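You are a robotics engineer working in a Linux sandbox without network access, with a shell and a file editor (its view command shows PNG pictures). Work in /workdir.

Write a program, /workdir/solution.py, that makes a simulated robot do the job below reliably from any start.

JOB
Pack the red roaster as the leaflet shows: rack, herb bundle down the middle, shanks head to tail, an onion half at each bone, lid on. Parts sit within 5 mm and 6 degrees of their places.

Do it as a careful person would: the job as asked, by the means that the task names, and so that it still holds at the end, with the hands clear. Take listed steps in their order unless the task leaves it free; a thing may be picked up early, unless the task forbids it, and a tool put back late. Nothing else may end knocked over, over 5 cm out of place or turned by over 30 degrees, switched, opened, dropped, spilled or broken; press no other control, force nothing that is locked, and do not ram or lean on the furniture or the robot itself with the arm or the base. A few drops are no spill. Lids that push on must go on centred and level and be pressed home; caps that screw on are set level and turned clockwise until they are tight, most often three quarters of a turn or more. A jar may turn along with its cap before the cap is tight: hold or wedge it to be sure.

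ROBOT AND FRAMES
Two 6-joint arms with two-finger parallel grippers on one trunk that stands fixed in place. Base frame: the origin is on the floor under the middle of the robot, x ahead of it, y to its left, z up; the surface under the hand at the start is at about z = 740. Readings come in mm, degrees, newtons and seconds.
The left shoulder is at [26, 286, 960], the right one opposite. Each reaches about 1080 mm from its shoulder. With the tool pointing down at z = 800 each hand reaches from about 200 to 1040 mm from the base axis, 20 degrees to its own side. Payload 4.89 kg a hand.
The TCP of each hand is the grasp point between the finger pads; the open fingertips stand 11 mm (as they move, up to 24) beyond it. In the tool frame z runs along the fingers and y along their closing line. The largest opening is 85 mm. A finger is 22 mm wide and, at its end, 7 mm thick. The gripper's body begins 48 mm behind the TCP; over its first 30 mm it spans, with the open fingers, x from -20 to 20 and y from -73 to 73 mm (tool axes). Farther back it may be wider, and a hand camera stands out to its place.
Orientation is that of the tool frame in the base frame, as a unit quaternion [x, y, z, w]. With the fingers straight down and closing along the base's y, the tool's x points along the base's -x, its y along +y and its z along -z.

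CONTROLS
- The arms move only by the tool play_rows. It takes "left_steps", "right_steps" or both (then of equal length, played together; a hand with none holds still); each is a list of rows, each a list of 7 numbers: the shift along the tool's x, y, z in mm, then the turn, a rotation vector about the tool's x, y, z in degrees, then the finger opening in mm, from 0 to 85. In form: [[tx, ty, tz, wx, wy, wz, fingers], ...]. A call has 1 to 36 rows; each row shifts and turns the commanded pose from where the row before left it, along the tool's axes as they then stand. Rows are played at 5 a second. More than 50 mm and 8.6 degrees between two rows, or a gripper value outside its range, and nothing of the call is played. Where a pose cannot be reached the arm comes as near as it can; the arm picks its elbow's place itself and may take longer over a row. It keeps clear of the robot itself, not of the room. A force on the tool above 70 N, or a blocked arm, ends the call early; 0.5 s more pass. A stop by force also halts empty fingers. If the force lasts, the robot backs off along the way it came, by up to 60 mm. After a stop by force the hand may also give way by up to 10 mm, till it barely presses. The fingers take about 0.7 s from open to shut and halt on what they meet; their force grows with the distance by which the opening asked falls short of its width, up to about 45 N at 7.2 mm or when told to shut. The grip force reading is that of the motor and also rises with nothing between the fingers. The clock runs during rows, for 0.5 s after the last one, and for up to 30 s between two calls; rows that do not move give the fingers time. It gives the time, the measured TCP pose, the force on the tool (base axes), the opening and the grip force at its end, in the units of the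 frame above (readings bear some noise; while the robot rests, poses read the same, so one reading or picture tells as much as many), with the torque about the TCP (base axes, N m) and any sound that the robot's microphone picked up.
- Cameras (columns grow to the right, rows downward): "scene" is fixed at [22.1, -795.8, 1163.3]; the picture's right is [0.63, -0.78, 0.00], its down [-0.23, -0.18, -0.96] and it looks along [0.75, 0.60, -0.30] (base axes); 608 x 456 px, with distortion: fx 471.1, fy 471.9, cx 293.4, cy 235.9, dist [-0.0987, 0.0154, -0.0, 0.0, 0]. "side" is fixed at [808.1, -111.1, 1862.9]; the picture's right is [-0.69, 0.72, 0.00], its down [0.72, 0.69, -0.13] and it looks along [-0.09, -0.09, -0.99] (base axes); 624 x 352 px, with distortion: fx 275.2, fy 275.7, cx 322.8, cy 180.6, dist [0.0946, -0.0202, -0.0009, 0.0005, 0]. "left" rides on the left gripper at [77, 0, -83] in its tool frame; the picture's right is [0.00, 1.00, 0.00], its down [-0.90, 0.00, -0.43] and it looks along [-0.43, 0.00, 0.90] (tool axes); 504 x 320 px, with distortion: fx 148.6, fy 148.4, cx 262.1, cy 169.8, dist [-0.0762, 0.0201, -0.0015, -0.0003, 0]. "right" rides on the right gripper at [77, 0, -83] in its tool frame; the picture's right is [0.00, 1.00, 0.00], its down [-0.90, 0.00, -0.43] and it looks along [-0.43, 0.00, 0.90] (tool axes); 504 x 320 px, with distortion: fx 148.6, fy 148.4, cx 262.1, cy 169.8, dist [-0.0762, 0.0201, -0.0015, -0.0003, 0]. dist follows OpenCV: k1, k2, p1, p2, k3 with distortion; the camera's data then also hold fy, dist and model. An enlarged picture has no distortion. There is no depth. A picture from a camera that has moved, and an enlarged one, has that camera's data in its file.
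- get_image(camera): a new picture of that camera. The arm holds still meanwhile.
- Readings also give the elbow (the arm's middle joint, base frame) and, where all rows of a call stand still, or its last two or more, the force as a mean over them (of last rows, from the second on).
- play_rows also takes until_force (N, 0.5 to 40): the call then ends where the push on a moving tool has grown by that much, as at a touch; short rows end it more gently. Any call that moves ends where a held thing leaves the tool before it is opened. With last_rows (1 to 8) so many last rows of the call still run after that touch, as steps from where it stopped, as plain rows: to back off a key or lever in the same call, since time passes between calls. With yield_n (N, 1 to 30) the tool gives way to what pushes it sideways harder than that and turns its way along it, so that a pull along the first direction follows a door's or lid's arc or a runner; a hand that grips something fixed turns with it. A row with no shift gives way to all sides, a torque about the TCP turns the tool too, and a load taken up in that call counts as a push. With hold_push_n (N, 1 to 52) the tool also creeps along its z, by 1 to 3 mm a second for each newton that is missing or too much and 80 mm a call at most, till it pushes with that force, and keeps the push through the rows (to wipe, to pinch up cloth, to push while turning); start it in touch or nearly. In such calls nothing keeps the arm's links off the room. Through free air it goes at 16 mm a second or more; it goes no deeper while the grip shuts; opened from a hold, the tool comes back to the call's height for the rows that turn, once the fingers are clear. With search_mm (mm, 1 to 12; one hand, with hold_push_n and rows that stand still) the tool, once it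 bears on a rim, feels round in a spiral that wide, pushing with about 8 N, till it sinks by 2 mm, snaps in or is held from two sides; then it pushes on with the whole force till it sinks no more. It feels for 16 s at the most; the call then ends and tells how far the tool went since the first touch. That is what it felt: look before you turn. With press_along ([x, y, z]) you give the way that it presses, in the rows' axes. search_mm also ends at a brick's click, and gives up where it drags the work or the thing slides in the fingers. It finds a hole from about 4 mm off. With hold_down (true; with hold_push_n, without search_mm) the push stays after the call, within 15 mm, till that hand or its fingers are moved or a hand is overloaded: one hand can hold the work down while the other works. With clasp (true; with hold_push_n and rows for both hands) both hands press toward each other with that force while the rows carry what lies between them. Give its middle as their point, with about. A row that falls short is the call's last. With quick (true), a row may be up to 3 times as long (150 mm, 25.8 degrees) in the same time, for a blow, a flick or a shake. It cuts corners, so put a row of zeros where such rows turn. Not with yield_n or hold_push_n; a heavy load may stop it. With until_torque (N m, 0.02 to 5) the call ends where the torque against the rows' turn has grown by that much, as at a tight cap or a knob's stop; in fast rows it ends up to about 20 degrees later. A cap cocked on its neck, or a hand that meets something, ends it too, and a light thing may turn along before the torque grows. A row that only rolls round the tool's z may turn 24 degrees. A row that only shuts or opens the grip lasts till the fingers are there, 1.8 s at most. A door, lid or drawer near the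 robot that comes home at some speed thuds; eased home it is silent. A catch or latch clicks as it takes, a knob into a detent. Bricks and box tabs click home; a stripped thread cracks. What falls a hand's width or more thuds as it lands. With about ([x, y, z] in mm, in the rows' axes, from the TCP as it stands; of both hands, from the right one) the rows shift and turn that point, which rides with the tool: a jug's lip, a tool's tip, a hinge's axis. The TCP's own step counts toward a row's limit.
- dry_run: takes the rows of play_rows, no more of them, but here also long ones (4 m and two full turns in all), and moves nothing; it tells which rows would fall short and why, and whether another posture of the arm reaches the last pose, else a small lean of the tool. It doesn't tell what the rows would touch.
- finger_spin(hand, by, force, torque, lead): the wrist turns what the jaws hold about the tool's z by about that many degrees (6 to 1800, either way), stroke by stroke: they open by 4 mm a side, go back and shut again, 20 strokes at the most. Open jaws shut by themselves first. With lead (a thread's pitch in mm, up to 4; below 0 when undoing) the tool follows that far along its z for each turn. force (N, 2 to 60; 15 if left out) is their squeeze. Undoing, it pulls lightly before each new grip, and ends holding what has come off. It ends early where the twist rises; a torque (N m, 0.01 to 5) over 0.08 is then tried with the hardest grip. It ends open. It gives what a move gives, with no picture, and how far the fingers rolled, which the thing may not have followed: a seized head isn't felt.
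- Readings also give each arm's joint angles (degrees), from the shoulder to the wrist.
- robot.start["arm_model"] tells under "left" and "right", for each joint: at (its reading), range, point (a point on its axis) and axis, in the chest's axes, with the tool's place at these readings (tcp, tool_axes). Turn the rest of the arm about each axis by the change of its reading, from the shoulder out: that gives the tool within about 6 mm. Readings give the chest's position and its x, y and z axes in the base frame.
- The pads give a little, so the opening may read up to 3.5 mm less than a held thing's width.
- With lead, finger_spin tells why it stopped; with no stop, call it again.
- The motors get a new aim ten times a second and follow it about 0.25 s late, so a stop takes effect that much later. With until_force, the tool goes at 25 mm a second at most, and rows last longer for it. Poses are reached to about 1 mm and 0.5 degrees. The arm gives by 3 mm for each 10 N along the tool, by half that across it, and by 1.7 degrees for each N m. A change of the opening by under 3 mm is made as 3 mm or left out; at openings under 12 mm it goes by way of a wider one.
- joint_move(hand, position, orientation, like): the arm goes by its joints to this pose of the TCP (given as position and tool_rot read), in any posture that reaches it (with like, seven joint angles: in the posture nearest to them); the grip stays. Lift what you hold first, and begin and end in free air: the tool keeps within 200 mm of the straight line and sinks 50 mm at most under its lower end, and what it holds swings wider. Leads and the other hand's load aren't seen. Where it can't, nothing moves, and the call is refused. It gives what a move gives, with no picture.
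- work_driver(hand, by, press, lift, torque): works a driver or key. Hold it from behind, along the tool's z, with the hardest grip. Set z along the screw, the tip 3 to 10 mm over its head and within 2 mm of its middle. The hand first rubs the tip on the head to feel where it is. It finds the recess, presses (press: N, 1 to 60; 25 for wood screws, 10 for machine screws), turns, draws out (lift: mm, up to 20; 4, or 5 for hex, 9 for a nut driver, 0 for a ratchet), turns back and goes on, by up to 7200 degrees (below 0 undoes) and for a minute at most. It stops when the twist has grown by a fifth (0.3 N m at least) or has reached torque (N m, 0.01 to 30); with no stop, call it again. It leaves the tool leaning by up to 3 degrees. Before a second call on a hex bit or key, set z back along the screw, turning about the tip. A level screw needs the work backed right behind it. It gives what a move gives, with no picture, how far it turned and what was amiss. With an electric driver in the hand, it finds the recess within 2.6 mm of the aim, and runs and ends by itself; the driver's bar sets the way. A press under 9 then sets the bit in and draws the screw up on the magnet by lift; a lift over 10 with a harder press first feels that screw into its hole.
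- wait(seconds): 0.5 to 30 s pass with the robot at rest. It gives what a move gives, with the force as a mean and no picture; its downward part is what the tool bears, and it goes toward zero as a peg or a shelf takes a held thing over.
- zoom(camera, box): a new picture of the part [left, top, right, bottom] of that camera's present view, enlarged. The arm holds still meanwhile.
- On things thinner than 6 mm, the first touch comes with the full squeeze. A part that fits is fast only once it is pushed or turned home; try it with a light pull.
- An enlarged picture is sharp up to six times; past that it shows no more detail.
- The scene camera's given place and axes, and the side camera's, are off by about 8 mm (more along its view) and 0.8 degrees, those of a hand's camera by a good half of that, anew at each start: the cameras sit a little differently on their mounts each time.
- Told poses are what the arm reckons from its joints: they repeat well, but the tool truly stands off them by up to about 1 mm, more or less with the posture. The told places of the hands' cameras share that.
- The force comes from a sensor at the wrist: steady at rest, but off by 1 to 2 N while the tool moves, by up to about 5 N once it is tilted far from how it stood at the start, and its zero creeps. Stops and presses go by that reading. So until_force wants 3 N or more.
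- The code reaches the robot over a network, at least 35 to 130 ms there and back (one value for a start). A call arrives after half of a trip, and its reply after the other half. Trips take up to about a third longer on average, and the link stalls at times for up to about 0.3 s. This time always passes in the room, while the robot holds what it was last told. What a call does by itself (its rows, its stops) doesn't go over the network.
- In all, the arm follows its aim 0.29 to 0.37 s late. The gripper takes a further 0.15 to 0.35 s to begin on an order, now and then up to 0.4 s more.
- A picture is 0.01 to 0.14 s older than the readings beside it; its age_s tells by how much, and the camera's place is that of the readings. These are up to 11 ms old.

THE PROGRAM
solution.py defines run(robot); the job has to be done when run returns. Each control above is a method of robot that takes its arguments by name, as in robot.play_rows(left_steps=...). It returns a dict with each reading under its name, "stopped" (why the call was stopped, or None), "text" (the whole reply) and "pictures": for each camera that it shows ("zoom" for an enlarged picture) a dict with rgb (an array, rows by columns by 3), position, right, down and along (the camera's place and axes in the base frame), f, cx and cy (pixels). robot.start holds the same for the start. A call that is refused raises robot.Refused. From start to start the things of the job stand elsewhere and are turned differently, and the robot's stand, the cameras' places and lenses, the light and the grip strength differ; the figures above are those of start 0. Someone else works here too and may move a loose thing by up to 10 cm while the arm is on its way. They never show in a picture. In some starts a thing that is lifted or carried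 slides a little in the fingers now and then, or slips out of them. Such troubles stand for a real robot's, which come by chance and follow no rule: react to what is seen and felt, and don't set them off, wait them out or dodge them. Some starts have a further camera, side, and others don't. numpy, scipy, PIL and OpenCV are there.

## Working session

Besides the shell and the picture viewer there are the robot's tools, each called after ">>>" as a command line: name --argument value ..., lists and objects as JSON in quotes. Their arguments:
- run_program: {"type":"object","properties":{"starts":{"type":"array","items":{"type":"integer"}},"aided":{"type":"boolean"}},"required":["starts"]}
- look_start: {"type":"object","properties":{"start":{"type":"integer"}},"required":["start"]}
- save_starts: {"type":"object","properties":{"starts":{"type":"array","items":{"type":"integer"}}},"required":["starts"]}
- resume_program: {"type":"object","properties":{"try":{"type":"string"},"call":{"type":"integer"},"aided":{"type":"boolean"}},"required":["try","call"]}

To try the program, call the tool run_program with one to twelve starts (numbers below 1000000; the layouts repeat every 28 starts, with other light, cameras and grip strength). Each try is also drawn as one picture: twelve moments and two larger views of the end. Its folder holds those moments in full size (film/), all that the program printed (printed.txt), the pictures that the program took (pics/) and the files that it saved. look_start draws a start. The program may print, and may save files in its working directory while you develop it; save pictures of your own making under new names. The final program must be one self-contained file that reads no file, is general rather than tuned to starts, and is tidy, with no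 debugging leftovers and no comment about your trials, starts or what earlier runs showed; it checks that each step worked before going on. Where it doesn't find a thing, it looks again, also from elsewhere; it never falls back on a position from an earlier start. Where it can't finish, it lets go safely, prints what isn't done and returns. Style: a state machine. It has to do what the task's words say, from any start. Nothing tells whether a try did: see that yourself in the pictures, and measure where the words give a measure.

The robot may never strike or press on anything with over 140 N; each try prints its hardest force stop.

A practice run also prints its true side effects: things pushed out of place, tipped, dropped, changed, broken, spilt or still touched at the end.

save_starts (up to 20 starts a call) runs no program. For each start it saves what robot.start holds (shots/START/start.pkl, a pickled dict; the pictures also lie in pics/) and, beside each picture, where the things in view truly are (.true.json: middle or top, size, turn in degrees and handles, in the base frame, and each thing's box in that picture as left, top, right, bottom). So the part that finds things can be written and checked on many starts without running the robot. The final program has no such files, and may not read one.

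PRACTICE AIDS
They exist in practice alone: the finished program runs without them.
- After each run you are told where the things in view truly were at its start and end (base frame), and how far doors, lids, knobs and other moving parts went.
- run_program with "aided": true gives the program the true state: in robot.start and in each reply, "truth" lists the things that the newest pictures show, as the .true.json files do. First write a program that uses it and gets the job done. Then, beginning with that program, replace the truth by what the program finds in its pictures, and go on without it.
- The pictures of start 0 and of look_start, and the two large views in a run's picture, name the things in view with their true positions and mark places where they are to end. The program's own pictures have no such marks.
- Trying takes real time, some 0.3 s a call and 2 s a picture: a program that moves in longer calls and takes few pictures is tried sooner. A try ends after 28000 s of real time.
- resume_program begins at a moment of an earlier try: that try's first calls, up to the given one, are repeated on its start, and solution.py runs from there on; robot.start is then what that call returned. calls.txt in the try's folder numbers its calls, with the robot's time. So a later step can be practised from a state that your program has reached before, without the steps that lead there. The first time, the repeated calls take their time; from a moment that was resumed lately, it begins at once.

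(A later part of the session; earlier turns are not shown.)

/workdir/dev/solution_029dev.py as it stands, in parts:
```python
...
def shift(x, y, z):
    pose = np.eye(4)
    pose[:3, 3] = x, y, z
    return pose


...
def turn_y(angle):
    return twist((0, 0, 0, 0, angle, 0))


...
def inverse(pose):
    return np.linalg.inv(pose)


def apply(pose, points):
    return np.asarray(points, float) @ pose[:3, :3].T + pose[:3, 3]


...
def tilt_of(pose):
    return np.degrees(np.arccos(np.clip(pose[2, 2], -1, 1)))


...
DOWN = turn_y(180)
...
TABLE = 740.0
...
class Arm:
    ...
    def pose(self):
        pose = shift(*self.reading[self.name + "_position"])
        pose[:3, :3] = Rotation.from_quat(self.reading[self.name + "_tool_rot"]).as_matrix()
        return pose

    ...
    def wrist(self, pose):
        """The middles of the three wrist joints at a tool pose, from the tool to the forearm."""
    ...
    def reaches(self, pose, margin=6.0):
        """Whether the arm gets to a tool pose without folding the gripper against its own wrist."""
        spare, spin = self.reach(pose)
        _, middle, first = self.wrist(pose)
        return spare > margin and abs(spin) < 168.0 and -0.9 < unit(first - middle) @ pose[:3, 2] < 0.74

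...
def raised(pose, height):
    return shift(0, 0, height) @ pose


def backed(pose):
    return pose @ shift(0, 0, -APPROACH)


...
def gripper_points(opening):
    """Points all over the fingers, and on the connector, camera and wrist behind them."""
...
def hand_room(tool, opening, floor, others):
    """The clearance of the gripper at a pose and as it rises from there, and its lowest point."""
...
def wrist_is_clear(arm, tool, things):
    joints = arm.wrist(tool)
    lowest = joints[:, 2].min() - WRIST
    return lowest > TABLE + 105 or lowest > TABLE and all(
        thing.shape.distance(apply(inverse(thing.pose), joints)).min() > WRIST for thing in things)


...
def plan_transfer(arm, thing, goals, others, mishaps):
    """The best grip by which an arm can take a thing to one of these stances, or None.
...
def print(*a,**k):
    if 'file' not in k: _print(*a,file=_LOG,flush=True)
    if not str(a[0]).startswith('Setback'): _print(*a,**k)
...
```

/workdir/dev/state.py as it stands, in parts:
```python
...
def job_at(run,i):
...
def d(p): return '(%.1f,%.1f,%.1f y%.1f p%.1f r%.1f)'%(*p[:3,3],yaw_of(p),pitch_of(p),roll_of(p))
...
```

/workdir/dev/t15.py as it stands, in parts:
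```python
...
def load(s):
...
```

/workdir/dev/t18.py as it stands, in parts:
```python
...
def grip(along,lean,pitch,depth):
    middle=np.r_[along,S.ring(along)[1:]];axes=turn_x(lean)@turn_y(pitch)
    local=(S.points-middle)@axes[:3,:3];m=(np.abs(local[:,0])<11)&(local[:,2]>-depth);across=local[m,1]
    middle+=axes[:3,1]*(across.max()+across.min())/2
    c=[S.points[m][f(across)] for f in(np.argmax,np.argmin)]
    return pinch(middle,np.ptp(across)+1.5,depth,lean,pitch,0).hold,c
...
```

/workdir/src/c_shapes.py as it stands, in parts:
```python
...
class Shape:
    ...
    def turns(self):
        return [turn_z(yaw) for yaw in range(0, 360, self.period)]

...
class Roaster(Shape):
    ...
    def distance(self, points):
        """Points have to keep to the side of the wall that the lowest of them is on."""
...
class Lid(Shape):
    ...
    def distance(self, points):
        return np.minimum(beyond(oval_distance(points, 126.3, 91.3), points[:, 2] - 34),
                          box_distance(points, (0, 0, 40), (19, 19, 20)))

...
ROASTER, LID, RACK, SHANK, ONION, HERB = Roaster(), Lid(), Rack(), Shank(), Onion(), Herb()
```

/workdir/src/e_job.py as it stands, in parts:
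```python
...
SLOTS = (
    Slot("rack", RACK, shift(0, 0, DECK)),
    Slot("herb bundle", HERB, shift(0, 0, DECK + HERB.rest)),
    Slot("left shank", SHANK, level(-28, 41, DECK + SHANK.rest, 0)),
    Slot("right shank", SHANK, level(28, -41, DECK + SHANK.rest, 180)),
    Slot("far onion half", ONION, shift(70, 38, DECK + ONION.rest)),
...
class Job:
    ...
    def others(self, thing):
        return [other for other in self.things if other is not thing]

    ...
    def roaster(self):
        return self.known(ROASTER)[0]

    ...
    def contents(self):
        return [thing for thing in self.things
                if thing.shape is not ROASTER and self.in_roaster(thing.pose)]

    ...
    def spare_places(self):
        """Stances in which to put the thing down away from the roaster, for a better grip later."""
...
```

```bash
cd /workdir && cat src/b_vision.py; cat dev/state.py; cat dev/drop.py; cat dev/log.py
```

```text
# ---------------------------------------------------------------------------------------------
# Fitting a pose to what is seen

LOOSE = (40, 40, 40, 40, 40, 40)        # how far a fit may leave its first guess, in the part's axes
FLAT = (40, 40, 0.05, 0.02, 0.02, 40)


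def sight_planes(view, pixels, normals):
    """The planes through the camera and these short lines in its picture: normals and offsets."""
    along = np.c_[-normals[:, 1], normals[:, 0]]
    planes = unit(np.cross(view.rays(pixels), view.rays(pixels + along)))
    return planes, planes @ view.eye


def crossing(views, points):
    """Where two cameras' lines of sight through these points meet, and by how much they miss."""
    first, second = (unit(point - view.eye) for view, point in zip(views, points))
    far = np.linalg.lstsq(np.c_[first, -second], views[1].eye - views[0].eye, rcond=None)[0]
    ends = views[0].eye + far[0] * first, views[1].eye + far[1] * second
    return (ends[0] + ends[1]) / 2, np.linalg.norm(ends[0] - ends[1])


def settle(pose, points, planes, offsets, guess, leeway, scale):
    """The pose that lays the part's points into their planes. Also gives each point's miss."""
    stiff = 1 / np.square(leeway)
    for _ in range(4):
        miss = (apply(pose, points) * planes).sum(1) - offsets
        local = planes @ pose[:3, :3]
        slope = np.c_[local, np.radians(np.cross(points, local))]
        weight = 0.25 / (1 + (miss / scale) ** 2) ** 2
        step = np.linalg.solve((slope.T * weight) @ slope + np.diag(stiff),
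                               -(slope.T * weight) @ miss - stiff * untwist(inverse(guess) @ pose))
        pose = pose @ twist(step)
    return pose, (apply(pose, points) * planes).sum(1) - offsets


def find_edges(shape, view, points, normals, span):
    """Where the picture turns from strong colour to pale, within span mm along each normal."""
    pixels = view.project(points)
    offsets = np.linspace(-span - 3, span + 3, 61)
    pace = offsets[1] - offsets[0]
    per_mm = normals / view.mm_per_pixel(points)[:, None]
    probes = pixels[:, None] + per_mm[:, None] * offsets[:, None]
    profiles = np.array(shape.pallors(*np.moveaxis(sample(view.colour, probes), -1, 0)))
    blur = max(0.8, span / 6, np.median(view.mm_per_pixel(points))) / pace
    rise = gaussian_filter1d(profiles, blur, order=1, mode="nearest") * blur * 2.5
    contrast = rise / (gaussian_filter1d(profiles, blur, mode="nearest") + 10)
    hidden = gaussian_filter1d(1.0 - view.sees(probes), blur, mode="nearest") > 0.05
    peak = (rise >= np.roll(rise, 1, -1)) & (rise > np.roll(rise, -1, -1))
    contrast *= peak & ~hidden & (np.abs(offsets) <= span)
    score = contrast * np.exp(-0.5 * (offsets / span) ** 2)
    kind, row = score.max(2).argmax(0), np.arange(len(points))
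    best = score[kind, row].argmax(1).clip(1, 59)
    before, top, after = (rise[kind, row, best + k] for k in (-1, 0, 1))
    fine = (0.5 * (before - after) / np.minimum(before - 2 * top + after, -1e-6)).clip(-1, 1)
    found = contrast[kind, row, best] > 0.22
    return pixels + per_mm * (offsets[best] + fine * pace)[:, None], found, ~hidden[:, 30]


def fit_outline(shape, views, guess, leeway, spans):
    """Fit a shape's outline to pictures. Gives the pose and the share of the outline that fits."""
    pose, share = guess, 0.0
    for span in spans:
        points, planes, offsets, in_sight = [], [], [], 0
        for view in views:
            outline, normals = shape.outline(view, pose)
            if len(outline) < 5:
                continue
            pixels, found, visible = find_edges(shape, view, apply(pose, outline), normals, span)
            plane, offset = sight_planes(view, pixels[found], normals[found])
            points.append(outline[found])
            planes.append(plane)
            offsets.append(offset)
            in_sight += (visible | found).sum()
        if sum(map(len, points)) < 15:
            return pose, 0.0
        pose, miss = settle(pose, np.concatenate(points), np.concatenate(planes),
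                            np.concatenate(offsets), guess, leeway, max(1.2, span / 2))
        share = (np.abs(miss) < shape.slack).sum() / max(in_sight, 40)
    return pose, share


def rectify(view, frame, half, pace):
    """The picture as it lies on a frame's x-y plane, and which of its pixels were in sight."""
    x, y = (np.arange(-size, size + pace / 2, pace) for size in half)
    points = apply(frame, np.stack([*np.meshgrid(x, y), np.zeros((len(y), len(x)))], -1))
    pixels = view.project(points).astype(np.float32)
    fine = pace / max(view.mm_per_pixel(frame[:3, 3]), 0.05)
    colour = cv2.GaussianBlur(view.colour, (0, 0), fine / 2) if fine > 2 else view.colour
    image = cv2.remap(colour, pixels, None, cv2.INTER_LINEAR, borderMode=cv2.BORDER_REPLICATE)
    return image, cv2.remap(view.free, pixels, None, cv2.INTER_NEAREST) > 0, points


def hues(colour):
    """How much more red, and more blue, than green there is, as logarithms."""
    logs = np.log(colour + 6.0)
    return logs[..., 0] - logs[..., 1], logs[..., 2] - logs[..., 1]


def ramp(value, low, high):
    return np.clip((value - low) / (high - low), 0, 1)


# ---------------------------------------------------------------------------------------------
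# The rack, known by its holes. Its frame lies in the top of its plate, x along its length.

HOLE_PITCH = (17.74, 17.64)
HOLES = np.array([(i, j) for i in range(-5, 6) for j in range(-3, 4)
                  if abs(i) + abs(j) <= 6 and (j or abs(i) < 4)])
PLATE = 9.2                 # top of the plate over the rack's feet


def hole_spots(view, frame, half):
    """The middles of dark dots that are a hole's size on this plane."""
    pace = 0.6
    image, in_sight, points = rectify(view, frame, half, pace)
    shade = np.log(image.mean(2) + 8)
    ring = cv2.circle(np.zeros((21, 21), np.uint8), (10, 10), 10, 1, 1)
    depth = cv2.erode(cv2.GaussianBlur(shade, (0, 0), 1.2), ring) - cv2.GaussianBlur(shade, (0, 0), 2)
    clear = cv2.erode(in_sight.astype(np.uint8), ring, borderValue=0) > 0
    peaks = (depth == cv2.dilate(depth, np.ones((15, 15)))) & (depth > 0.1) & clear
    grid = np.stack(np.mgrid[-8:9, -8:9][::-1], -1)
    spots = []
    for row, column in zip(*np.nonzero(peaks)):
        patch = shade[row - 8:row + 9, column - 8:column + 9]
        dark = np.clip((shade[row, column] - patch) / depth[row, column] + 0.75, 0, 0.4)
        dark *= np.linalg.norm(grid, axis=-1) < 8.5
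        middle = (dark[..., None] * grid).sum((0, 1)) / dark.sum() * pace
        spots.append(points[row, column] + frame[:3, :2] @ middle)
    return np.reshape(spots, (-1, 3))


def largest_lattice(spots):
    """The largest square grid among plane points: its cells and the points that fill them."""
    best = np.zeros((0, 2), int), np.zeros(0, int)
    if len(spots) < 12:
        return best
    tree = cKDTree(spots)
    for seed in range(len(spots)):
        step = spots[tree.query(spots[seed], 2)[1][1]] - spots[seed]
        miss, near = tree.query(spots[seed] + [-step[1], step[0]])
        if seed in best[1] or miss > 3 or not 13 < np.linalg.norm(step) < 24:
            continue
        mapping = np.r_[np.c_[step, spots[near] - spots[seed], spots[seed]], [[0, 0, 1]]]
        for size in (1, 2, 3, 5, 7, 10):
            cells = np.array(list(itertools.product(range(-size, size + 1), repeat=2)))
            miss, index = tree.query(cv2.perspectiveTransform(cells[None] * 1.0, mapping)[0])
            cells, index = cells[miss < 3], index[miss < 3]
            mapping = cv2.findHomography(cells * 1.0, spots[index])[0] if len(cells) > 5 else None
            if mapping is None:
                break
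        if mapping is not None and len(cells) == len(set(index)) > len(best[0]):
            best = cells, index
    return best


def hole_points(cells):
    return np.c_[cells * HOLE_PITCH, np.zeros(len(cells))]


def flat_fit(points, spots):
    """The level pose that lays these points of the rack on these spots."""
    axes = np.linalg.lstsq(np.c_[points[:, :2], np.ones(len(points))], spots, rcond=None)[0]
    return level(*axes[2], np.degrees(np.arctan2(axes[0, 1], axes[0, 0])))


def fit_holes(sightings, guess, leeway=LOOSE):
    """The rack's pose from sightings (view, holes, their pixels), and which holes fit it."""
    planes, offsets = zip(*(sight_planes(view, pixels, np.tile(normal, (len(pixels), 1)))
                            for normal in np.eye(2) for view, _, pixels in sightings))
    points = np.concatenate([holes for _, holes, _ in sightings] * 2)
    pose = guess
    for scale in (30, 3, 0.7):
        pose, miss = settle(pose, points, np.concatenate(planes), np.concatenate(offsets),
                            guess, leeway, scale)
    return pose, np.hypot(*miss.reshape(2, -1)) < 1.5


def find_holes(view, frame, half):
    """Search a plane for the rack. Gives its pose, the holes seen and their pixels, or None."""
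    spots = hole_spots(view, frame, half)
    cells, index = largest_lattice(apply(inverse(frame), spots)[:, :2])
    if len(cells) < 24:
        return None
    known = set(map(tuple, HOLES))
    layouts = [turned - np.round(turned.mean(0)).astype(int) + offset
               for turned in (cells, cells[:, ::-1] * [1, -1])
               for offset in itertools.product(range(-3, 4), repeat=2)]
    hits = [np.array([tuple(cell) in known for cell in layout]) for layout in layouts]
    best = np.argmax([hit.sum() - 0.01 * np.abs(layout.mean(0)).sum()
                      for hit, layout in zip(hits, layouts)])
    points, spots = hole_points(layouts[best][hits[best]]), spots[index[hits[best]]]
    guess = frame @ flat_fit(points, apply(inverse(frame), spots))
    pose, good = fit_holes([(view, points, view.project(spots))], guess)
    points, pixels = points[good], view.project(spots[good])
    if abs(yaw_of(pose)) > 90:
        pose, points = pose @ turn_z(180), -points
    return (pose, points, pixels) if len(points) >= 24 and pose[2, 3] > TABLE - 25 else None


def calibrate(sightings):
    """The camera's true place on its mount, from pictures of the rack lying flat on the table.

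    Gives the correction, the rack's pose and the largest mean miss of any picture, in mm.
    """
    def rack_at(q):
        return level(q[0], q[1], TABLE + PLATE + q[2], q[3])

    def misses(q):
        for view, points, pixels in sightings:
            world = apply(rack_at(q), points)
            yield (view.project(world, view.told @ twist(q[4:])) - pixels) * view.mm_per_pixel(
                world)[:, None]

    def residuals(q):
        doubts = np.r_[q[2] / 0.3, q[4:7] / 6.0, q[7:] / 0.7]
        return np.r_[np.concatenate(list(misses(q))).ravel(), doubts]

    view, points, pixels = sightings[0]
    flat = flat_fit(points, view.on_plane(pixels, TABLE + PLATE))
    first = np.r_[flat[:2, 3], 0, yaw_of(flat), np.zeros(6)]
    q = least_squares(residuals, first, loss="soft_l1", f_scale=1.0).x
    return twist(q[4:]), rack_at(q), max(np.linalg.norm(miss, axis=1).mean() for miss in misses(q))
# rebuild a job from a saved picture's list of things
exec(open('/workdir/dev/off.py').read())
exec(compile(open('/workdir/src/e_job.py').read(),'e_job','exec'))
NAMES={s.name:s for s in COUNTS}
class Rb: pass
def job_at(run,i):
    D=pickle.load(open('/workdir/runs/%s/data.pkl'%run,'rb'));rb=Rb();rb.start=pickle.load(open('/workdir/shots/0/start.pkl','rb'))
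    j=Job(rb)
    for n,p,l in D[i]['things']:
        t=Thing(NAMES[n],p);t.is_level=l;j.things.append(t)
    j.homes[RACK]=[p for d in D if d["label"]=="take_stock" for n,p,l in d["things"] if n=="rack"][0];j.row=j.homes[RACK][:2,3]
    near=max(j.roaster.pose[0,3]-70,j.row[0]-105)
    j.spots=[((near+dx,j.row[1],TABLE),dx/60) for dx in (0,70,140)]
    return j,D
def d(p): return '(%.1f,%.1f,%.1f y%.1f p%.1f r%.1f)'%(*p[:3,3],yaw_of(p),pitch_of(p),roll_of(p))
def vw(D,i): return mkview(D[i],D[i]['mount'])

# ---- saboteur: lets go of what is carried to the roaster
_DROP=dict(left=None,count={},rng=None)
_P={'rack':0.5,'herb bundle':0.5,'shank':0.75,'onion half':0.6,'lid':0.5}
_MAX={'rack':1,'herb bundle':1,'shank':2,'onion half':2,'lid':1}
_play=_Robot.play_rows
def _play2(s,**k):
    j=_S['job'];a='left' if 'left_steps' in k else 'right';rows=k[a+'_steps']
    if _S['state'] in('carry','set_down') and j.in_hand is not None and _DROP['left'] is not None and np.any(np.array(rows)[:,:6]):
        pose=j.arm.pose
        for i,r in enumerate(rows):
            pose=pose@twist(r[:6]);p=pose@j.in_hand
            if gap(p,j.plan.goal)<_DROP['left'][0] and pose[2,3]<_DROP['left'][1]:
                _DROP['left']=None;w=min(85,j.arm.opening+14)
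                log('    SLIP forced at',(p-j.plan.goal)[:3,3])
                _play(s,**{a+'_steps':rows[:i+1]});_play(s,**{a+'_steps':[[0]*6+[w]]*4});r=dict(_play(s,**{a+'_steps':[[0]*6+[rows[0][6]]]*3}))
                r['stopped']='the held thing left the tool';return r
    return _play(s,**k)
_Robot.play_rows=_play2
_carry=Job.carry
def _carry2(s):
    if _DROP['rng'] is None: _DROP['rng']=np.random.default_rng(int(abs(s.right.mount[0,3])*1000))
    g=_DROP['rng'];n=s.thing.shape.name;_DROP['left']=None
    skip=n=='shank' and len(s.filled)==2 and g.random()<0.6
    if s.in_roaster(s.plan.goal) and not s.in_roaster(s.plan.start) and not skip and g.random()<_P[n] and _DROP['count'].get(n,0)<_MAX[n]:
        _DROP['count'][n]=_DROP['count'].get(n,0)+1
        _DROP['left']=(g.uniform(20,110),2000) if g.random()<0.5 else (10,g.uniform(850,915) if n!='lid' else 2000)
    return _carry(s)
Job.carry=_carry2


# ---- development logging
import pickle, time as _time, os as _os
from PIL import Image as _Image
np.set_printoptions(linewidth=200,suppress=True,precision=1)
_LOG=open('log.txt','w')
def log(*a): print(*a,file=_LOG,flush=True)
_print=print
def print(*a,**k):
    if 'file' not in k: _print(*a,file=_LOG,flush=True)
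    if not str(a[0]).startswith('Setback'): _print(*a,**k)
_K={'red roaster':ROASTER,'red roaster lid':LID,'seared lamb shank':SHANK,'red onion half':ONION,'herb bundle':HERB,'roasting rack':RACK}
_S=dict(truth=[],n=0,clock=0,pics=[],calls=0,state='')
def _tpose(t):
    c=list(t['centre']);n=t['name']
    if 'roaster' in n: c[2]=t['foot_top_z'][0]
    if 'rack' in n: c[2]=t['foot_top_z'][0]+PLATE
    return level(*c,t['yaw']+(0 if 'shank' in n else 90))
def _d(p): return '(%.1f,%.1f,%.1f y%.1f p%.1f r%.1f)'%(*p[:3,3],yaw_of(p),pitch_of(p),roll_of(p))
def _vs(shape,p):
    T=[t for t in _S['truth'] if _K.get(t['name']) is shape]
    if not T: return ''
    t=min(T,key=lambda t:gap(_tpose(t),p));q=_tpose(t)
    return ' ERR(%.1f,%.1f,%.1f y%.1f t%d)'%(*(p-q)[:3,3],wrap(yaw_of(p)-yaw_of(q),shape.period) if shape is not ONION else 0,t['tilt'])
class _Robot:
    def __init__(s,r): s.r=r;s.start=r.start;s.Refused=r.Refused
    def zoom(s,**k):
        r=s.r.zoom(**k);_S['truth']=r.get('truth',_S['truth']);_S['last']=r['pictures']['zoom'];_S['calls']+=1;return r
    def play_rows(s,**k):
        r=s.r.play_rows(**k);_S['truth']=r.get('truth',_S['truth']);_S['clock']=r['clock'];_S['calls']+=1
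        a='left' if 'left_steps' in k else 'right';rows=np.array(k[a+'_steps'])
        if 'until_force' in k or 'hold_push_n' in k or r['stopped'] or not rows[:,:6].any():
            log('    #%d'%_S['calls'],a[0],len(rows),'rows ask %.1f'%rows[-1,6],'->',r[a+'_position'],'F',r[a+'_ft_force'],'w',r[a+'_width'],'f',r[a+'_finger_force'],(r['stopped'] or '')[:90])
        if r['stopped'] and 'left the tool' in r['stopped'] and _S.get('lift'): log('    SLIP after %.1fs moved'%(r['clock']-_S['lift'][0]),np.subtract(r[a+'_position'],_S['lift'][1]),_S['state'])
        snd=[l for l in r['text'].split('\n') if 'sound' in l or 'heard' in l]
        if snd: log('    SOUND',snd)
        return r
    def __getattr__(s,n): return getattr(s.r,n)
_pic=Arm.picture
def _picture(s,points):
    v=_pic(s,points);v.index=len(_S['pics'])
    _S['pics'].append(dict(label=_S['state'],arm=s.name,camera=s.camera,opening=s.opening,picture=_S['last'],truth=_S['truth'],mount=s.mount,things=[(t.shape.name,t.pose,t.is_level) for t in _S['job'].things]))
    return v
Arm.picture=_picture
def _wrap_state(name):
    f=getattr(Job,name)
    def g(s,*a):
        _S['state']=name;log('%s t=%.0f call %d pic %d'%(name.upper(),_S['clock'],_S['calls'],len(_S['pics'])),s.thing.shape.name if s.thing else '',s.arm.name)
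        if name=='carry': _S['lift']=(_S['clock'],s.arm.pose[:3,3])
        r=f(s,*a)
        if name=='calibrate':
            for arm in s.calibrated: log('   mount',arm.name,np.round(untwist(arm.mount),2).tolist())
        if name=='take_stock':
            for t in s.things: log('   stock',t.shape.name,_d(t.pose))
        if name=='inspect':
            log('   roaster',_d(s.roaster.pose),_vs(ROASTER,s.roaster.pose),'filled',list(s.filled))
            T=[t for t in _S['truth'] if t['name']=='red roaster']
            for t in s.contents():
                o='   in: %s %s'%(t.shape.name,_d(inverse(s.roaster.pose)@t.pose))
                U=[u for u in _S['truth'] if _K.get(u['name']) is t.shape]
                if T and U: u=min(U,key=lambda u:gap(_tpose(u),t.pose));o+=' TRUE %s t%d'%(_d(inverse(_tpose(T[0]))@_tpose(u)),u['tilt'])
                log(o)
        if name=='make_plan' and s.plan:
            p=s.plan;h=p.grip.hold.tool@DOWN;oth=s.others(s.thing)
            log('   plan hold',_d(h),'w%.1f'%p.grip.hold.width,'goal',_d(p.goal),'margins',p.pick_margin,p.put_margin,'room %.1f/%.1f'%tuple(hand_room(q@p.grip.hold.tool,p.grip.hold.width+4,0,oth)[0] for q in(p.start,p.goal)))
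        if name in('set_down',): log('   let go at',_d(s.thing.pose),_vs(s.thing.shape,s.thing.pose))
        return r
    g.__name__=name;setattr(Job,name,g)
for _n in 'find_rack calibrate take_stock search inspect choose nudge measure make_plan grasp carry set_down put_back recover finish'.split(): _wrap_state(_n)
_refit=Job.refit
def _refit2(s,thing,views):
    ok=_refit(s,thing,views);log('   refit',thing.shape.name,ok,'level' if thing.is_level else 'NOTLEVEL',_d(thing.pose),_vs(thing.shape,thing.pose),'share',_S.get('shares'));return ok
Job.refit=_refit2
_fl=Shape.flattened
def _fl2(s,views,pose,share,supports):
    _S['quiet']=True;r=_fl(s,views,pose,share,supports)
    _S['shares']='%.2f free %s'%(share,_d(pose))+('' if r is None else ' flat %.2f'%s.fit(views,r,FLAT,(2.5,))[1]);_S['quiet']=False;return r
Shape.flattened=_fl2
def _wrap_fit(c):
    f=c.fit
    def g(s,views,guess,*a,**k):
        r=f(s,views,guess,*a,**k)
        if len(views)==1 and _S['state'] in('grasp','carry'): log('   fit1',s.name,'pic',views[0].index,'share %.2f'%r[1],'delta',untwist(inverse(guess)@r[0]),_vs(s,r[0]),'guess',_vs(s,guess))
        return r
    c.fit=g
_wrap_fit(Shape);_wrap_fit(Rack)
_cal=calibrate
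def calibrate(sightings):
    r=_cal(sightings);log('   calib',len(sightings),'miss %.2f'%r[2],_d(r[1]),_vs(RACK,r[1]));return r
_scan=Job.scan
def _scan2(s,point,half,*a):
    n=len(s.things);t0=_time.time();_scan(s,point,half,*a);log('   scan',np.round(point),half,s.arm.name,'%.0fs'%(_time.time()-t0),[t.shape.name+_vs(t.shape,t.pose) for t in s.things[n:]])
Job.scan=_scan2
_fd=Job.feel_down
def _fd2(s,tool):
    h=_fd(s,tool);log('   rests %.1f over; off'%h,untwist(inverse(tool)@s.arm.pose),_vs(s.thing.shape,s.arm.pose@s.in_hand));return h
Job.feel_down=_fd2
def run(robot):
    j=_S['job']=Job(_Robot(robot));t0=_time.time()
    try: j.run()
    finally:
        log('END t=%.0f real %.0f setbacks %d transfers %d pics %d'%(_S['clock'],_time.time()-t0,j.setbacks,j.transfers,len(_S['pics'])))
        pickle.dump(_S['pics'],open('data.pkl','wb'))
_rec=Job.recover
def _rec2(s):
    if s.mishaps>11: raise GiveUp('dev: stuck')
    return _rec(s)
_rec2.__name__='recover';Job.recover=_rec2
MOST_TRANSFERS=60
_draw=Job.draw
def _draw2(s,tool,way): log('   draw',_d(tool@DOWN),way);_draw(s,tool,way)
Job.draw=_draw2
```

```bash
cd /workdir && cat dev/off.py dev/show.py dev/sum.py; ls runs | tail -20; python3 dev/show.py 030_start140:57,110 030_start151:94 030_start10:163 030_start88:100 030_start105:60
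```

```text
import sys,glob,pickle,time,os
from PIL import Image
np_=__import__('numpy');np_.set_printoptions(linewidth=170,suppress=True,precision=2)
exec(open('/workdir/src/a_base.py').read())
for n in ('b_vision','c_shapes','d_plan'):
    if os.path.exists('/workdir/src/%s.py'%n): exec(compile(open('/workdir/src/%s.py'%n).read(),n,'exec'))
class FakeArm: pass
def mkview(d,mount=None):
    a=FakeArm();a.camera=d['camera'];a.opening=d['opening'];a.mount=np.eye(4) if mount is None else mount
    v=View(d['picture'],a);v.label=d['label'];v.arm=d['arm'];v.truth=d['truth'];return v
def tr(v,name): return [t for t in v.truth if t['name']==name]
SETS=sorted(glob.glob('/workdir/runs/01[34]_*/data.pkl'))
def views(f):
    m=pickle.load(open(f.replace('data.pkl','mount.pkl'),'rb'))
    return [mkview(d,m[d['arm']]) for d in pickle.load(open(f,'rb'))]
def grid(ims,cols,size=None,out='/workdir/pics/m.png'):
    ims=[np.clip(i,0,255).astype(np.uint8) for i in ims];ims=[np.dstack([i]*3) if i.ndim==2 else i for i in ims]
    size=size or ims[0].shape[1::-1];ims=[cv2.resize(i,size,interpolation=cv2.INTER_AREA) for i in ims]
    while len(ims)%cols: ims.append(ims[0]*0)
    Image.fromarray(np.vstack([np.hstack(ims[i:i+cols]) for i in range(0,len(ims),cols)])).save(out)
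import sys,pickle,numpy as np,cv2
from PIL import Image
ims=[]
for a in sys.argv[1:]:
    d,idx=a.split(':');D=pickle.load(open('/workdir/runs/%s/data.pkl'%d,'rb'))
    for i in idx.split(','):
        im=np.array(D[int(i)]['picture']['rgb']).copy();im=cv2.resize(im,(630,400),interpolation=cv2.INTER_AREA)
        cv2.putText(im,'%s %s %s'%(d[4:],i,D[int(i)]['label']),(5,18),0,0.55,(255,255,0),2);ims.append(im)
c=2 if len(ims)<=4 else 3
while len(ims)%c: ims.append(ims[0]*0)
Image.fromarray(np.vstack([np.hstack(ims[i:i+c]) for i in range(0,len(ims),c)])).save('/workdir/pics/m.png')
import sys,re
# one line per transfer
for d in sys.argv[1:]:
    print('==',d);o=''
    err=lambda l:(re.findall(r'ERR\(([^)]*)\)',l) or [''])[0]
    st=''
    for l in open(d+'/log.txt'):
        l=l.rstrip();w=l.split()
        if not w: continue
        if w[0].isupper() and w[0]!='SOUND' and not l.startswith(' '): st=w[0]
        if l.startswith('MEASURE'):
            if o: print(o)
            o='c%s p%s %s'%(w[3],w[5],w[6])
        elif l.startswith('GRASP'): o+=' '+w[-1][0].upper()
        elif w[0]=='refit' and st=='MEASURE': o+=' m[%s%s %s]'%('' if 'True' in l else 'LOST ','~' if 'NOTL' in l else '',err(l))
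        elif w[0]=='refit' and ('NOTL' in l or 'False' in l): o+=' !%s%s[%s]'%(w[1],'~' if 'True' in l else 'LOST',err(l))
        elif w[0]=='plan': o+=' x%s room %s'%(w[2].split(',')[0][1:],w[-1])
        elif w[0][0]=='#' and st=='GRASP': fo=re.search(r' f ([\d.]+)',l).group(1)
        elif l.startswith('CARRY'): o+=' f'+fo
        elif w[0]=='fit1' and w[1]!='roaster': o+=' %s%s'%(st[0].lower(),l.split('share ')[1][:4])
        elif w[0]=='rests': o+=' h'+w[1]
        elif w[0]=='in:': last=l;ins.append(l)
        elif w[0]=='roaster': ins=[];filled=l.count("'")//2;o+=' =%d'%filled
        elif l.startswith('END'):
            print(o);o='';print(l)
        elif w[0] in('SOUND','SLIP') or not l.startswith(' ') and not w[0].isupper(): o+=' <'+re.sub(r'stopped in row \d+ \(\w+ hand\): |; the commanded.*|Setback: ','',l.strip())[:90]+'>'
        elif w[0]=='scan' and o: o+=' scan(%s)'%l.split('[',2)[2][:90]
    if o: print(o)
025_start88
025_start98
026_start0
027_start0
028_start0
029_start124
029_start125
029_start129
029_start130
029_start134
029_start135
029_start136
029_start138
029_start139
030_start10
030_start105
030_start140
030_start146
030_start151
030_start88
```

View /workdir/pics/m.png

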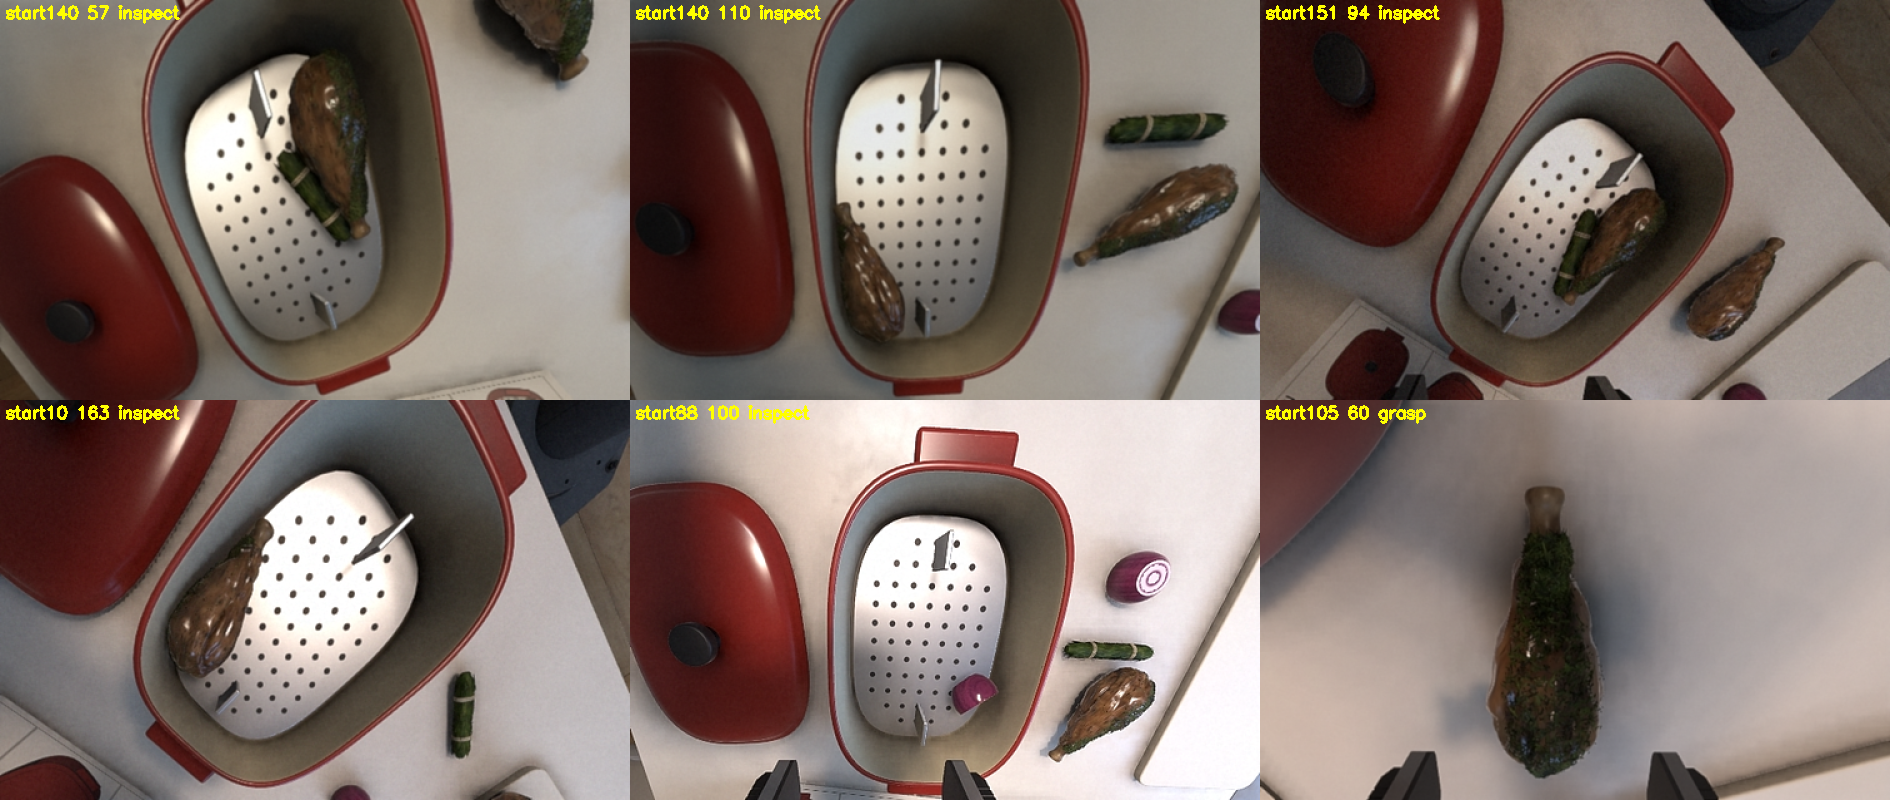

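```bash
cd /workdir && grep -n "pic 10[0-4]" runs/030_start88/log.txt | head; awk '/INSPECT.*pic 100/{f=1} f{print; n++} n>50{exit}' runs/030_start88/log.txt | cut -c1-220
```

```text
460:CHOOSE t=826 call 360 pic 101 shank right
461:MEASURE t=826 call 360 pic 101 onion half right
462:MAKE_PLAN t=826 call 360 pic 101 onion half right
464:GRASP t=826 call 360 pic 101 onion half right
467:RECOVER t=841 call 362 pic 101 onion half right
469:TAKE_STOCK t=846 call 365 pic 101 onion half right
478:INSPECT t=846 call 365 pic 101 onion half right
483:CHOOSE t=853 call 369 pic 103 onion half right
484:MEASURE t=853 call 369 pic 103 onion half right
485:MAKE_PLAN t=853 call 369 pic 103 onion half right
```

```bash
cd /workdir && sed -n 450,520p runs/030_start88/log.txt | cut -c1-240
```

```text
    #352 r 22 rows ask 42.5 -> [795.9, 162.4, 795.0] F [-0.4, -1.0, -0.3] w 46.8 f 19.6 
    #353 r 22 rows ask 42.5 -> [796.8, 163.0, 790.6] F [-0.2, -0.8, 1.3] w 46.8 f 19.2 stopped in row 11 (right hand): the force on the tool changed by as much as was asked; the
   rests 0.7 over; off [-0.2 -0.7 -0.4  0.2  0.1 -0.3]  ERR(0.6,1.1,0.8 y0.2 t0)
    #354 r 3 rows ask 63.8 -> [796.9, 162.9, 790.7] F [-0.5, -0.8, 0.9] w 64.0 f 0.1 
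   let go at (790.6,152.1,778.8 y-149.8 p-0.1 r0.3)  ERR(-0.4,1.1,0.8 y0.2 t0)
INSPECT t=822 call 356 pic 99 shank right
   refit onion half True NOTLEVEL (927.3,-211.4,769.8 y60.7 p62.9 r-163.6)  ERR(0.3,-1.4,-3.2 y0.0 t120) share 0.67 free (927.3,-211.4,769.8 y60.7 p62.9 r-163.6)
   roaster (882.5,-261.5,740.0 y-0.1 p-0.0 r0.0)  ERR(-0.5,0.5,0.0 y-0.1 t0) filled ['rack']
   in: rack (-0.2,0.3,13.2 y0.1 p0.0 r-0.0) TRUE (-1.0,1.0,13.2 y0.0 p-0.0 r0.0) t0
   in: onion half (44.7,50.2,29.8 y60.8 p62.9 r-163.6) TRUE (44.0,52.0,33.0 y-157.0 p-0.0 r0.0) t120
CHOOSE t=826 call 360 pic 101 shank right
MEASURE t=826 call 360 pic 101 onion half right
MAKE_PLAN t=826 call 360 pic 101 onion half right
   plan hold (-16.3,0.0,4.4 y0.0 p-60.0 r0.0) w45.5 goal (912.9,72.1,772.2 y30.0 p20.0 r0.0) margins 2 8 room 0.2/12.0
GRASP t=826 call 360 pic 101 onion half right
    #362 r 24 rows ask 49.5 -> [889.3, -259.0, 825.4] F [3.2, 0.4, 4.0] w 50.0 f 0.0 stopped in row 23 (right hand): the force on the tool changed by as much as was asked; the
Setback: stopped in row 23 (right hand): the force on the tool changed by as much as was asked; the commanded pose now lies on the row's line, as far along as the tool got
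RECOVER t=841 call 362 pic 101 onion half right
    #363 r 3 rows ask 56.0 -> [889.3, -259.0, 825.6] F [3.4, 0.5, 3.0] w 56.0 f 0.1 
TAKE_STOCK t=846 call 365 pic 101 onion half right
   stock roaster (882.5,-261.5,740.0 y-0.1 p-0.0 r0.0)
   stock lid (885.7,-477.4,740.1 y5.1 p0.4 r0.9)
   stock rack (882.3,-261.2,753.2 y0.0 p-0.0 r-0.0)
   stock onion half (927.3,-211.4,769.8 y60.7 p62.9 r-163.6)
   stock onion half (813.1,-66.1,754.5 y-150.0 p-0.0 r0.2)
   stock shank (952.7,-65.9,767.6 y-30.2 p0.4 r0.0)
   stock herb bundle (882.2,-66.4,749.2 y90.3 p-0.1 r0.2)
   stock shank (790.6,152.1,778.8 y-149.8 p-0.1 r0.3)
INSPECT t=846 call 365 pic 101 onion half right
   refit onion half True NOTLEVEL (926.5,-211.7,769.6 y63.1 p66.0 r-158.6)  ERR(-0.5,-1.7,-3.4 y0.0 t120) share 0.74 free (926.5,-211.7,769.6 y63.1 p66.0 r-158.6)
   roaster (882.6,-261.2,740.0 y-0.1 p-0.0 r0.0)  ERR(-0.4,0.8,0.0 y-0.1 t0) filled ['rack']
   in: rack (-0.2,0.3,13.2 y0.1 p0.0 r-0.0) TRUE (-1.0,1.0,13.2 y0.0 p-0.0 r0.0) t0
   in: onion half (43.8,49.7,29.6 y63.3 p66.0 r-158.6) TRUE (44.0,52.0,33.0 y-157.0 p-0.0 r0.0) t120
CHOOSE t=853 call 369 pic 103 onion half right
MEASURE t=853 call 369 pic 103 onion half right
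MAKE_PLAN t=853 call 369 pic 103 onion half right
   plan hold (-16.3,0.0,4.4 y0.0 p-60.0 r0.0) w45.5 goal (790.7,74.0,772.2 y30.0 p20.0 r0.0) margins 6 8 room -0.1/12.0
GRASP t=853 call 369 pic 103 onion half right
    #371 r 24 rows ask 57.5 -> [893.9, -260.5, 821.1] F [3.6, 1.0, 3.7] w 56.0 f 0.0 stopped in row 24 (right hand): the force on the tool changed by as much as was asked; the
Setback: stopped in row 24 (right hand): the force on the tool changed by as much as was asked; the commanded pose now lies on the row's line, as far along as the tool got
RECOVER t=869 call 371 pic 103 onion half right
    #372 r 3 rows ask 62.0 -> [893.9, -260.5, 821.2] F [3.2, 0.7, 3.1] w 62.0 f 0.1 
TAKE_STOCK t=874 call 374 pic 103 onion half right
   stock roaster (882.6,-261.2,740.0 y-0.1 p-0.0 r0.0)
   stock lid (885.7,-477.4,740.1 y5.1 p0.4 r0.9)
   stock rack (882.4,-261.0,753.2 y-0.0 p-0.0 r-0.0)
   stock onion half (926.5,-211.7,769.6 y63.1 p66.0 r-158.6)
   stock onion half (813.1,-66.1,754.5 y-150.0 p-0.0 r0.2)
   stock shank (952.7,-65.9,767.6 y-30.2 p0.4 r0.0)
   stock herb bundle (882.2,-66.4,749.2 y90.3 p-0.1 r0.2)
   stock shank (790.6,152.1,778.8 y-149.8 p-0.1 r0.3)
INSPECT t=874 call 374 pic 103 onion half right
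   refit onion half True NOTLEVEL (927.0,-210.6,769.9 y59.6 p61.3 r-163.4)  ERR(0.0,-0.6,-3.1 y0.0 t120) share 0.74 free (927.0,-210.6,769.9 y59.6 p61.3 r-163.4)
   roaster (882.2,-261.2,740.0 y-0.1 p-0.0 r0.0)  ERR(-0.8,0.8,-0.0 y-0.1 t0) filled ['rack']
   in: rack (-0.2,0.3,13.2 y0.1 p0.0 r-0.0) TRUE (-1.0,1.0,13.2 y0.0 p-0.0 r0.0) t0
   in: onion half (44.8,50.7,29.9 y59.6 p61.3 r-163.4) TRUE (44.0,52.0,33.0 y-157.0 p-0.0 r0.0) t120
CHOOSE t=880 call 378 pic 105 onion half right
MEASURE t=880 call 378 pic 105 onion half right
MAKE_PLAN t=880 call 378 pic 105 onion half right
   plan hold (-16.3,0.0,4.4 y0.0 p-60.0 r0.0) w45.5 goal (912.9,72.1,775.3 y30.0 p35.0 r0.0) margins 6 8 room 0.2/12.0
GRASP t=880 call 378 pic 105 onion half right
    #380 r 25 rows ask 57.5 -> [892.2, -263.3, 832.4] F [3.2, 1.0, 3.5] w 58.0 f 0.0 stopped in row 22 (right hand): the force on the tool changed by as much as was asked; the
Setback: stopped in row 22 (right hand): the force on the tool changed by as much as was asked; the commanded pose now lies on the row's line, as far along as the tool got
RECOVER t=895 call 380 pic 105 onion half right
    #381 r 3 rows ask 64.0 -> [892.1, -263.3, 832.5] F [3.5, 0.7, 3.6] w 64.0 f 0.1 
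TAKE_STOCK t=900 call 383 pic 105 onion half right
   stock roaster (882.2,-261.2,740.0 y-0.1 p-0.0 r0.0)
   stock lid (885.7,-477.4,740.1 y5.1 p0.4 r0.9)
   stock rack (882.0,-260.9,753.2 y0.1 p-0.0 r-0.0)
   stock onion half (927.0,-210.6,769.9 y59.6 p61.3 r-163.4)
   stock onion half (813.1,-66.1,754.5 y-150.0 p-0.0 r0.2)
```

```bash
cd /workdir && cat > dev/t42.py <<'E'
exec(open('/workdir/dev/state.py').read())
j,D=job_at('030_start88',101)
th=[t for t in j.contents() if t.shape is ONION][0]
j.thing=th;j.slots=[SLOTS[1]];j.arms=[j.right];j.transfers=3
oth=j.others(th)
for mis in (2,3,4):
    j.mishaps=mis
    p=plan_transfer(j.right,th,j.spare_places(),oth,mis)
    tool=p.start@p.grip.entry.tool
    print(d(inverse(j.roaster.pose)@tool@DOWN),tilt_of(tool@DOWN),tool[:3,3],tool[:3,2],tool[:3,0])
    for b in (0,15,30,45,60):
        T=tool@shift(0,0,-b);pts=apply(T,gripper_points(56))
        out=[]
        for t in oth:
            if t.shape.firm:
                pp=pts[pts[:,2]<TABLE+125]
                dd=t.shape.distance(apply(inverse(t.pose),pp));out.append('%s %.1f %s'%(t.shape.name,dd.min(),apply(inverse(T),pp[dd.argmin()]).round()))
        print(b,T[:3,3],out,j.right.wrist(T)[:,2]-TABLE)
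E
python3 dev/t42.py
```

```text
Traceback (most recent call last):
  File "/workdir/dev/t42.py", line 9, in <module>
    tool=p.start@p.grip.entry.tool
         ^^^^^^^
AttributeError: 'NoneType' object has no attribute 'start'
```

```bash
cd /workdir && sed -i 's/for mis in (2,3,4):/for mis in (5,6,7,8):/; s/    tool=p.start/    if p is None: continue\n    tool=p.start/' dev/t42.py && python3 dev/t42.py
```

```text
(no output)
```

```bash
cd /workdir && ls shots | tr '\n' ' '; ls runs/030_start88; python3 - <<'E'
import pickle,glob
for f in sorted(glob.glob('shots/*/start.pkl'))[:30]:
    s=pickle.load(open(f,'rb'));print(f,s['chest position'],s['arm_model']['right']['point'][0])
E
```

```text
0 1 10 11 12 13 14 15 16 17 18 19 2 20 21 22 23 24 25 26 27 3 4 5 6 7 8 9 calls.txt
data.pkl
film
film.png
log.txt
pics
printed.txt
solution.py
shots/0/start.pkl [-0.1, -0.1, 959.9] [60.0, -420.0, 0.0]
shots/1/start.pkl [0.2, 0.1, 960.1] [60.0, -420.0, 0.0]
shots/10/start.pkl [0.1, -0.1, 960.1] [60.0, -420.0, 0.0]
shots/11/start.pkl [0.0, -0.0, 960.2] [60.0, -420.0, 0.0]
shots/12/start.pkl [-0.1, 0.1, 959.9] [60.0, -420.0, 0.0]
shots/13/start.pkl [-0.1, 0.1, 959.9] [60.0, -420.0, 0.0]
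shots/14/start.pkl [-0.1, -0.0, 960.0] [60.0, -420.0, 0.0]
shots/15/start.pkl [0.1, 0.1, 960.1] [60.0, -420.0, 0.0]
shots/16/start.pkl [-0.2, 0.1, 960.1] [60.0, -420.0, 0.0]
shots/17/start.pkl [-0.0, -0.1, 960.2] [60.0, -420.0, 0.0]
shots/18/start.pkl [-0.2, -0.2, 960.0] [60.0, -420.0, 0.0]
shots/19/start.pkl [-0.0, 0.1, 960.1] [60.0, -420.0, 0.0]
shots/2/start.pkl [0.0, -0.0, 959.9] [60.0, -420.0, 0.0]
shots/20/start.pkl [-0.0, 0.2, 960.0] [60.0, -420.0, 0.0]
shots/21/start.pkl [0.1, 0.1, 959.9] [60.0, -420.0, 0.0]
shots/22/start.pkl [-0.0, 0.1, 960.0] [60.0, -420.0, 0.0]
shots/23/start.pkl [0.1, -0.0, 959.9] [60.0, -420.0, 0.0]
shots/24/start.pkl [-0.3, 0.0, 960.1] [60.0, -420.0, 0.0]
shots/25/start.pkl [-0.0, -0.0, 960.0] [60.0, -420.0, 0.0]
shots/26/start.pkl [-0.1, -0.1, 960.0] [60.0, -420.0, 0.0]
shots/27/start.pkl [-0.1, -0.2, 959.9] [60.0, -420.0, 0.0]
shots/3/start.pkl [-0.1, 0.2, 960.0] [60.0, -420.0, 0.0]
shots/4/start.pkl [-0.0, -0.2, 959.8] [60.0, -420.0, 0.0]
shots/5/start.pkl [-0.1, 0.1, 960.1] [60.0, -420.0, 0.0]
shots/6/start.pkl [-0.1, 0.1, 960.0] [60.0, -420.0, 0.0]
shots/7/start.pkl [0.1, 0.1, 960.0] [60.0, -420.0, 0.0]
shots/8/start.pkl [0.1, 0.1, 959.9] [60.0, -420.0, 0.0]
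shots/9/start.pkl [0.2, 0.0, 959.9] [60.0, -420.0, 0.0]
```

```bash
cd /workdir && cat > dev/t42.py <<'E'
exec(open('/workdir/dev/state.py').read())
j,D=job_at('030_start88',101)
th=[t for t in j.contents() if t.shape is ONION][0]
j.thing=th;j.slots=[SLOTS[1]];j.arms=[j.right];j.transfers=3
oth=j.others(th)
print(d(th.pose),len(j.spare_places()),j.spots)
hold=shift(-16.3,0,4.4)@turn_y(-60)@DOWN
tool=min((th.pose@t@hold for t in ONION.turns()),key=lambda T:np.linalg.norm((T@shift(0,0,-60))[:2,3]-[889.3,-259]))
print(d(inverse(j.roaster.pose)@tool@DOWN),tilt_of(tool@DOWN),tool[:3,3],tool[:3,2],tool[:3,0],j.right.reaches(tool),j.right.reaches(backed(tool)),j.right.reaches(raised(tool,70)),hand_room(tool,49.5,TABLE,oth),wrist_is_clear(j.right,tool,oth))
for b in (0,15,30,45,60):
    T=tool@shift(0,0,-b);pts=apply(T,gripper_points(56))
    out=[]
    for t in oth:
        if t.shape.firm:
            pp=pts[pts[:,2]<TABLE+125]
            dd=t.shape.distance(apply(inverse(t.pose),pp));out.append('%s %.1f %s'%(t.shape.name,dd.min(),apply(inverse(T),pp[dd.argmin()]).round()))
    print(b,T[:3,3],out,j.right.wrist(T)[:,2]-TABLE)
E
python3 dev/t42.py
```

```text
(927.3,-211.4,769.8 y60.7 p62.9 r-163.6) 0 [((np.float64(812.5342068685949), np.float64(-65.99568612862421), 740.0), 0.0), ((np.float64(882.5342068685949), np.float64(-65.99568612862421), 740.0), 1.1666666666666667), ((np.float64(952.5342068685949), np.float64(-65.99568612862421), 740.0), 2.3333333333333335)]
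(38.1,41.0,42.4 y-144.7 p55.5 r-13.1) 56.51436353582932 [ 920.72 -220.55  782.41] [ 0.53  0.65 -0.55] [0.46 0.33 0.82] True True True (np.float64(0.12754500486203035), np.float64(757.5339931405172)) True
0 [ 920.72 -220.55  782.41] ['roaster -1.0 [ 11. -36.  20.]', 'lid 68.6 [ -54.   20. -111.]', 'rack 0.7 [ 14.  45. -23.]'] [175.93 113.57 113.57]
15 [ 912.84 -230.27  790.69] ['roaster 7.0 [ -37.   15. -135.]', 'lid 63.5 [ -54.   20. -111.]', 'rack 3.7 [ 8. 41. -0.]'] [184.21 122.77 122.77]
30 [ 904.96 -239.99  798.96] ['roaster 0.7 [ -54.   20. -111.]', 'lid 60.6 [ -54.   20. -111.]', 'rack 3.7 [ 8. 42. 13.]'] [192.48 132.03 132.03]
45 [ 897.09 -249.71  807.24] ['roaster -6.6 [ -54.   20. -111.]', 'lid 60.2 [ -54.   20. -111.]', 'rack 10.4 [11. 35. 20.]'] [200.76 141.35 141.35]
60 [ 889.21 -259.43  815.52] ['roaster -6.4 [-54.  20. -92.]', 'lid 60.1 [-54.  20. -92.]', 'rack 18.9 [11. 35. 20.]'] [209.03 150.74 150.74]
```

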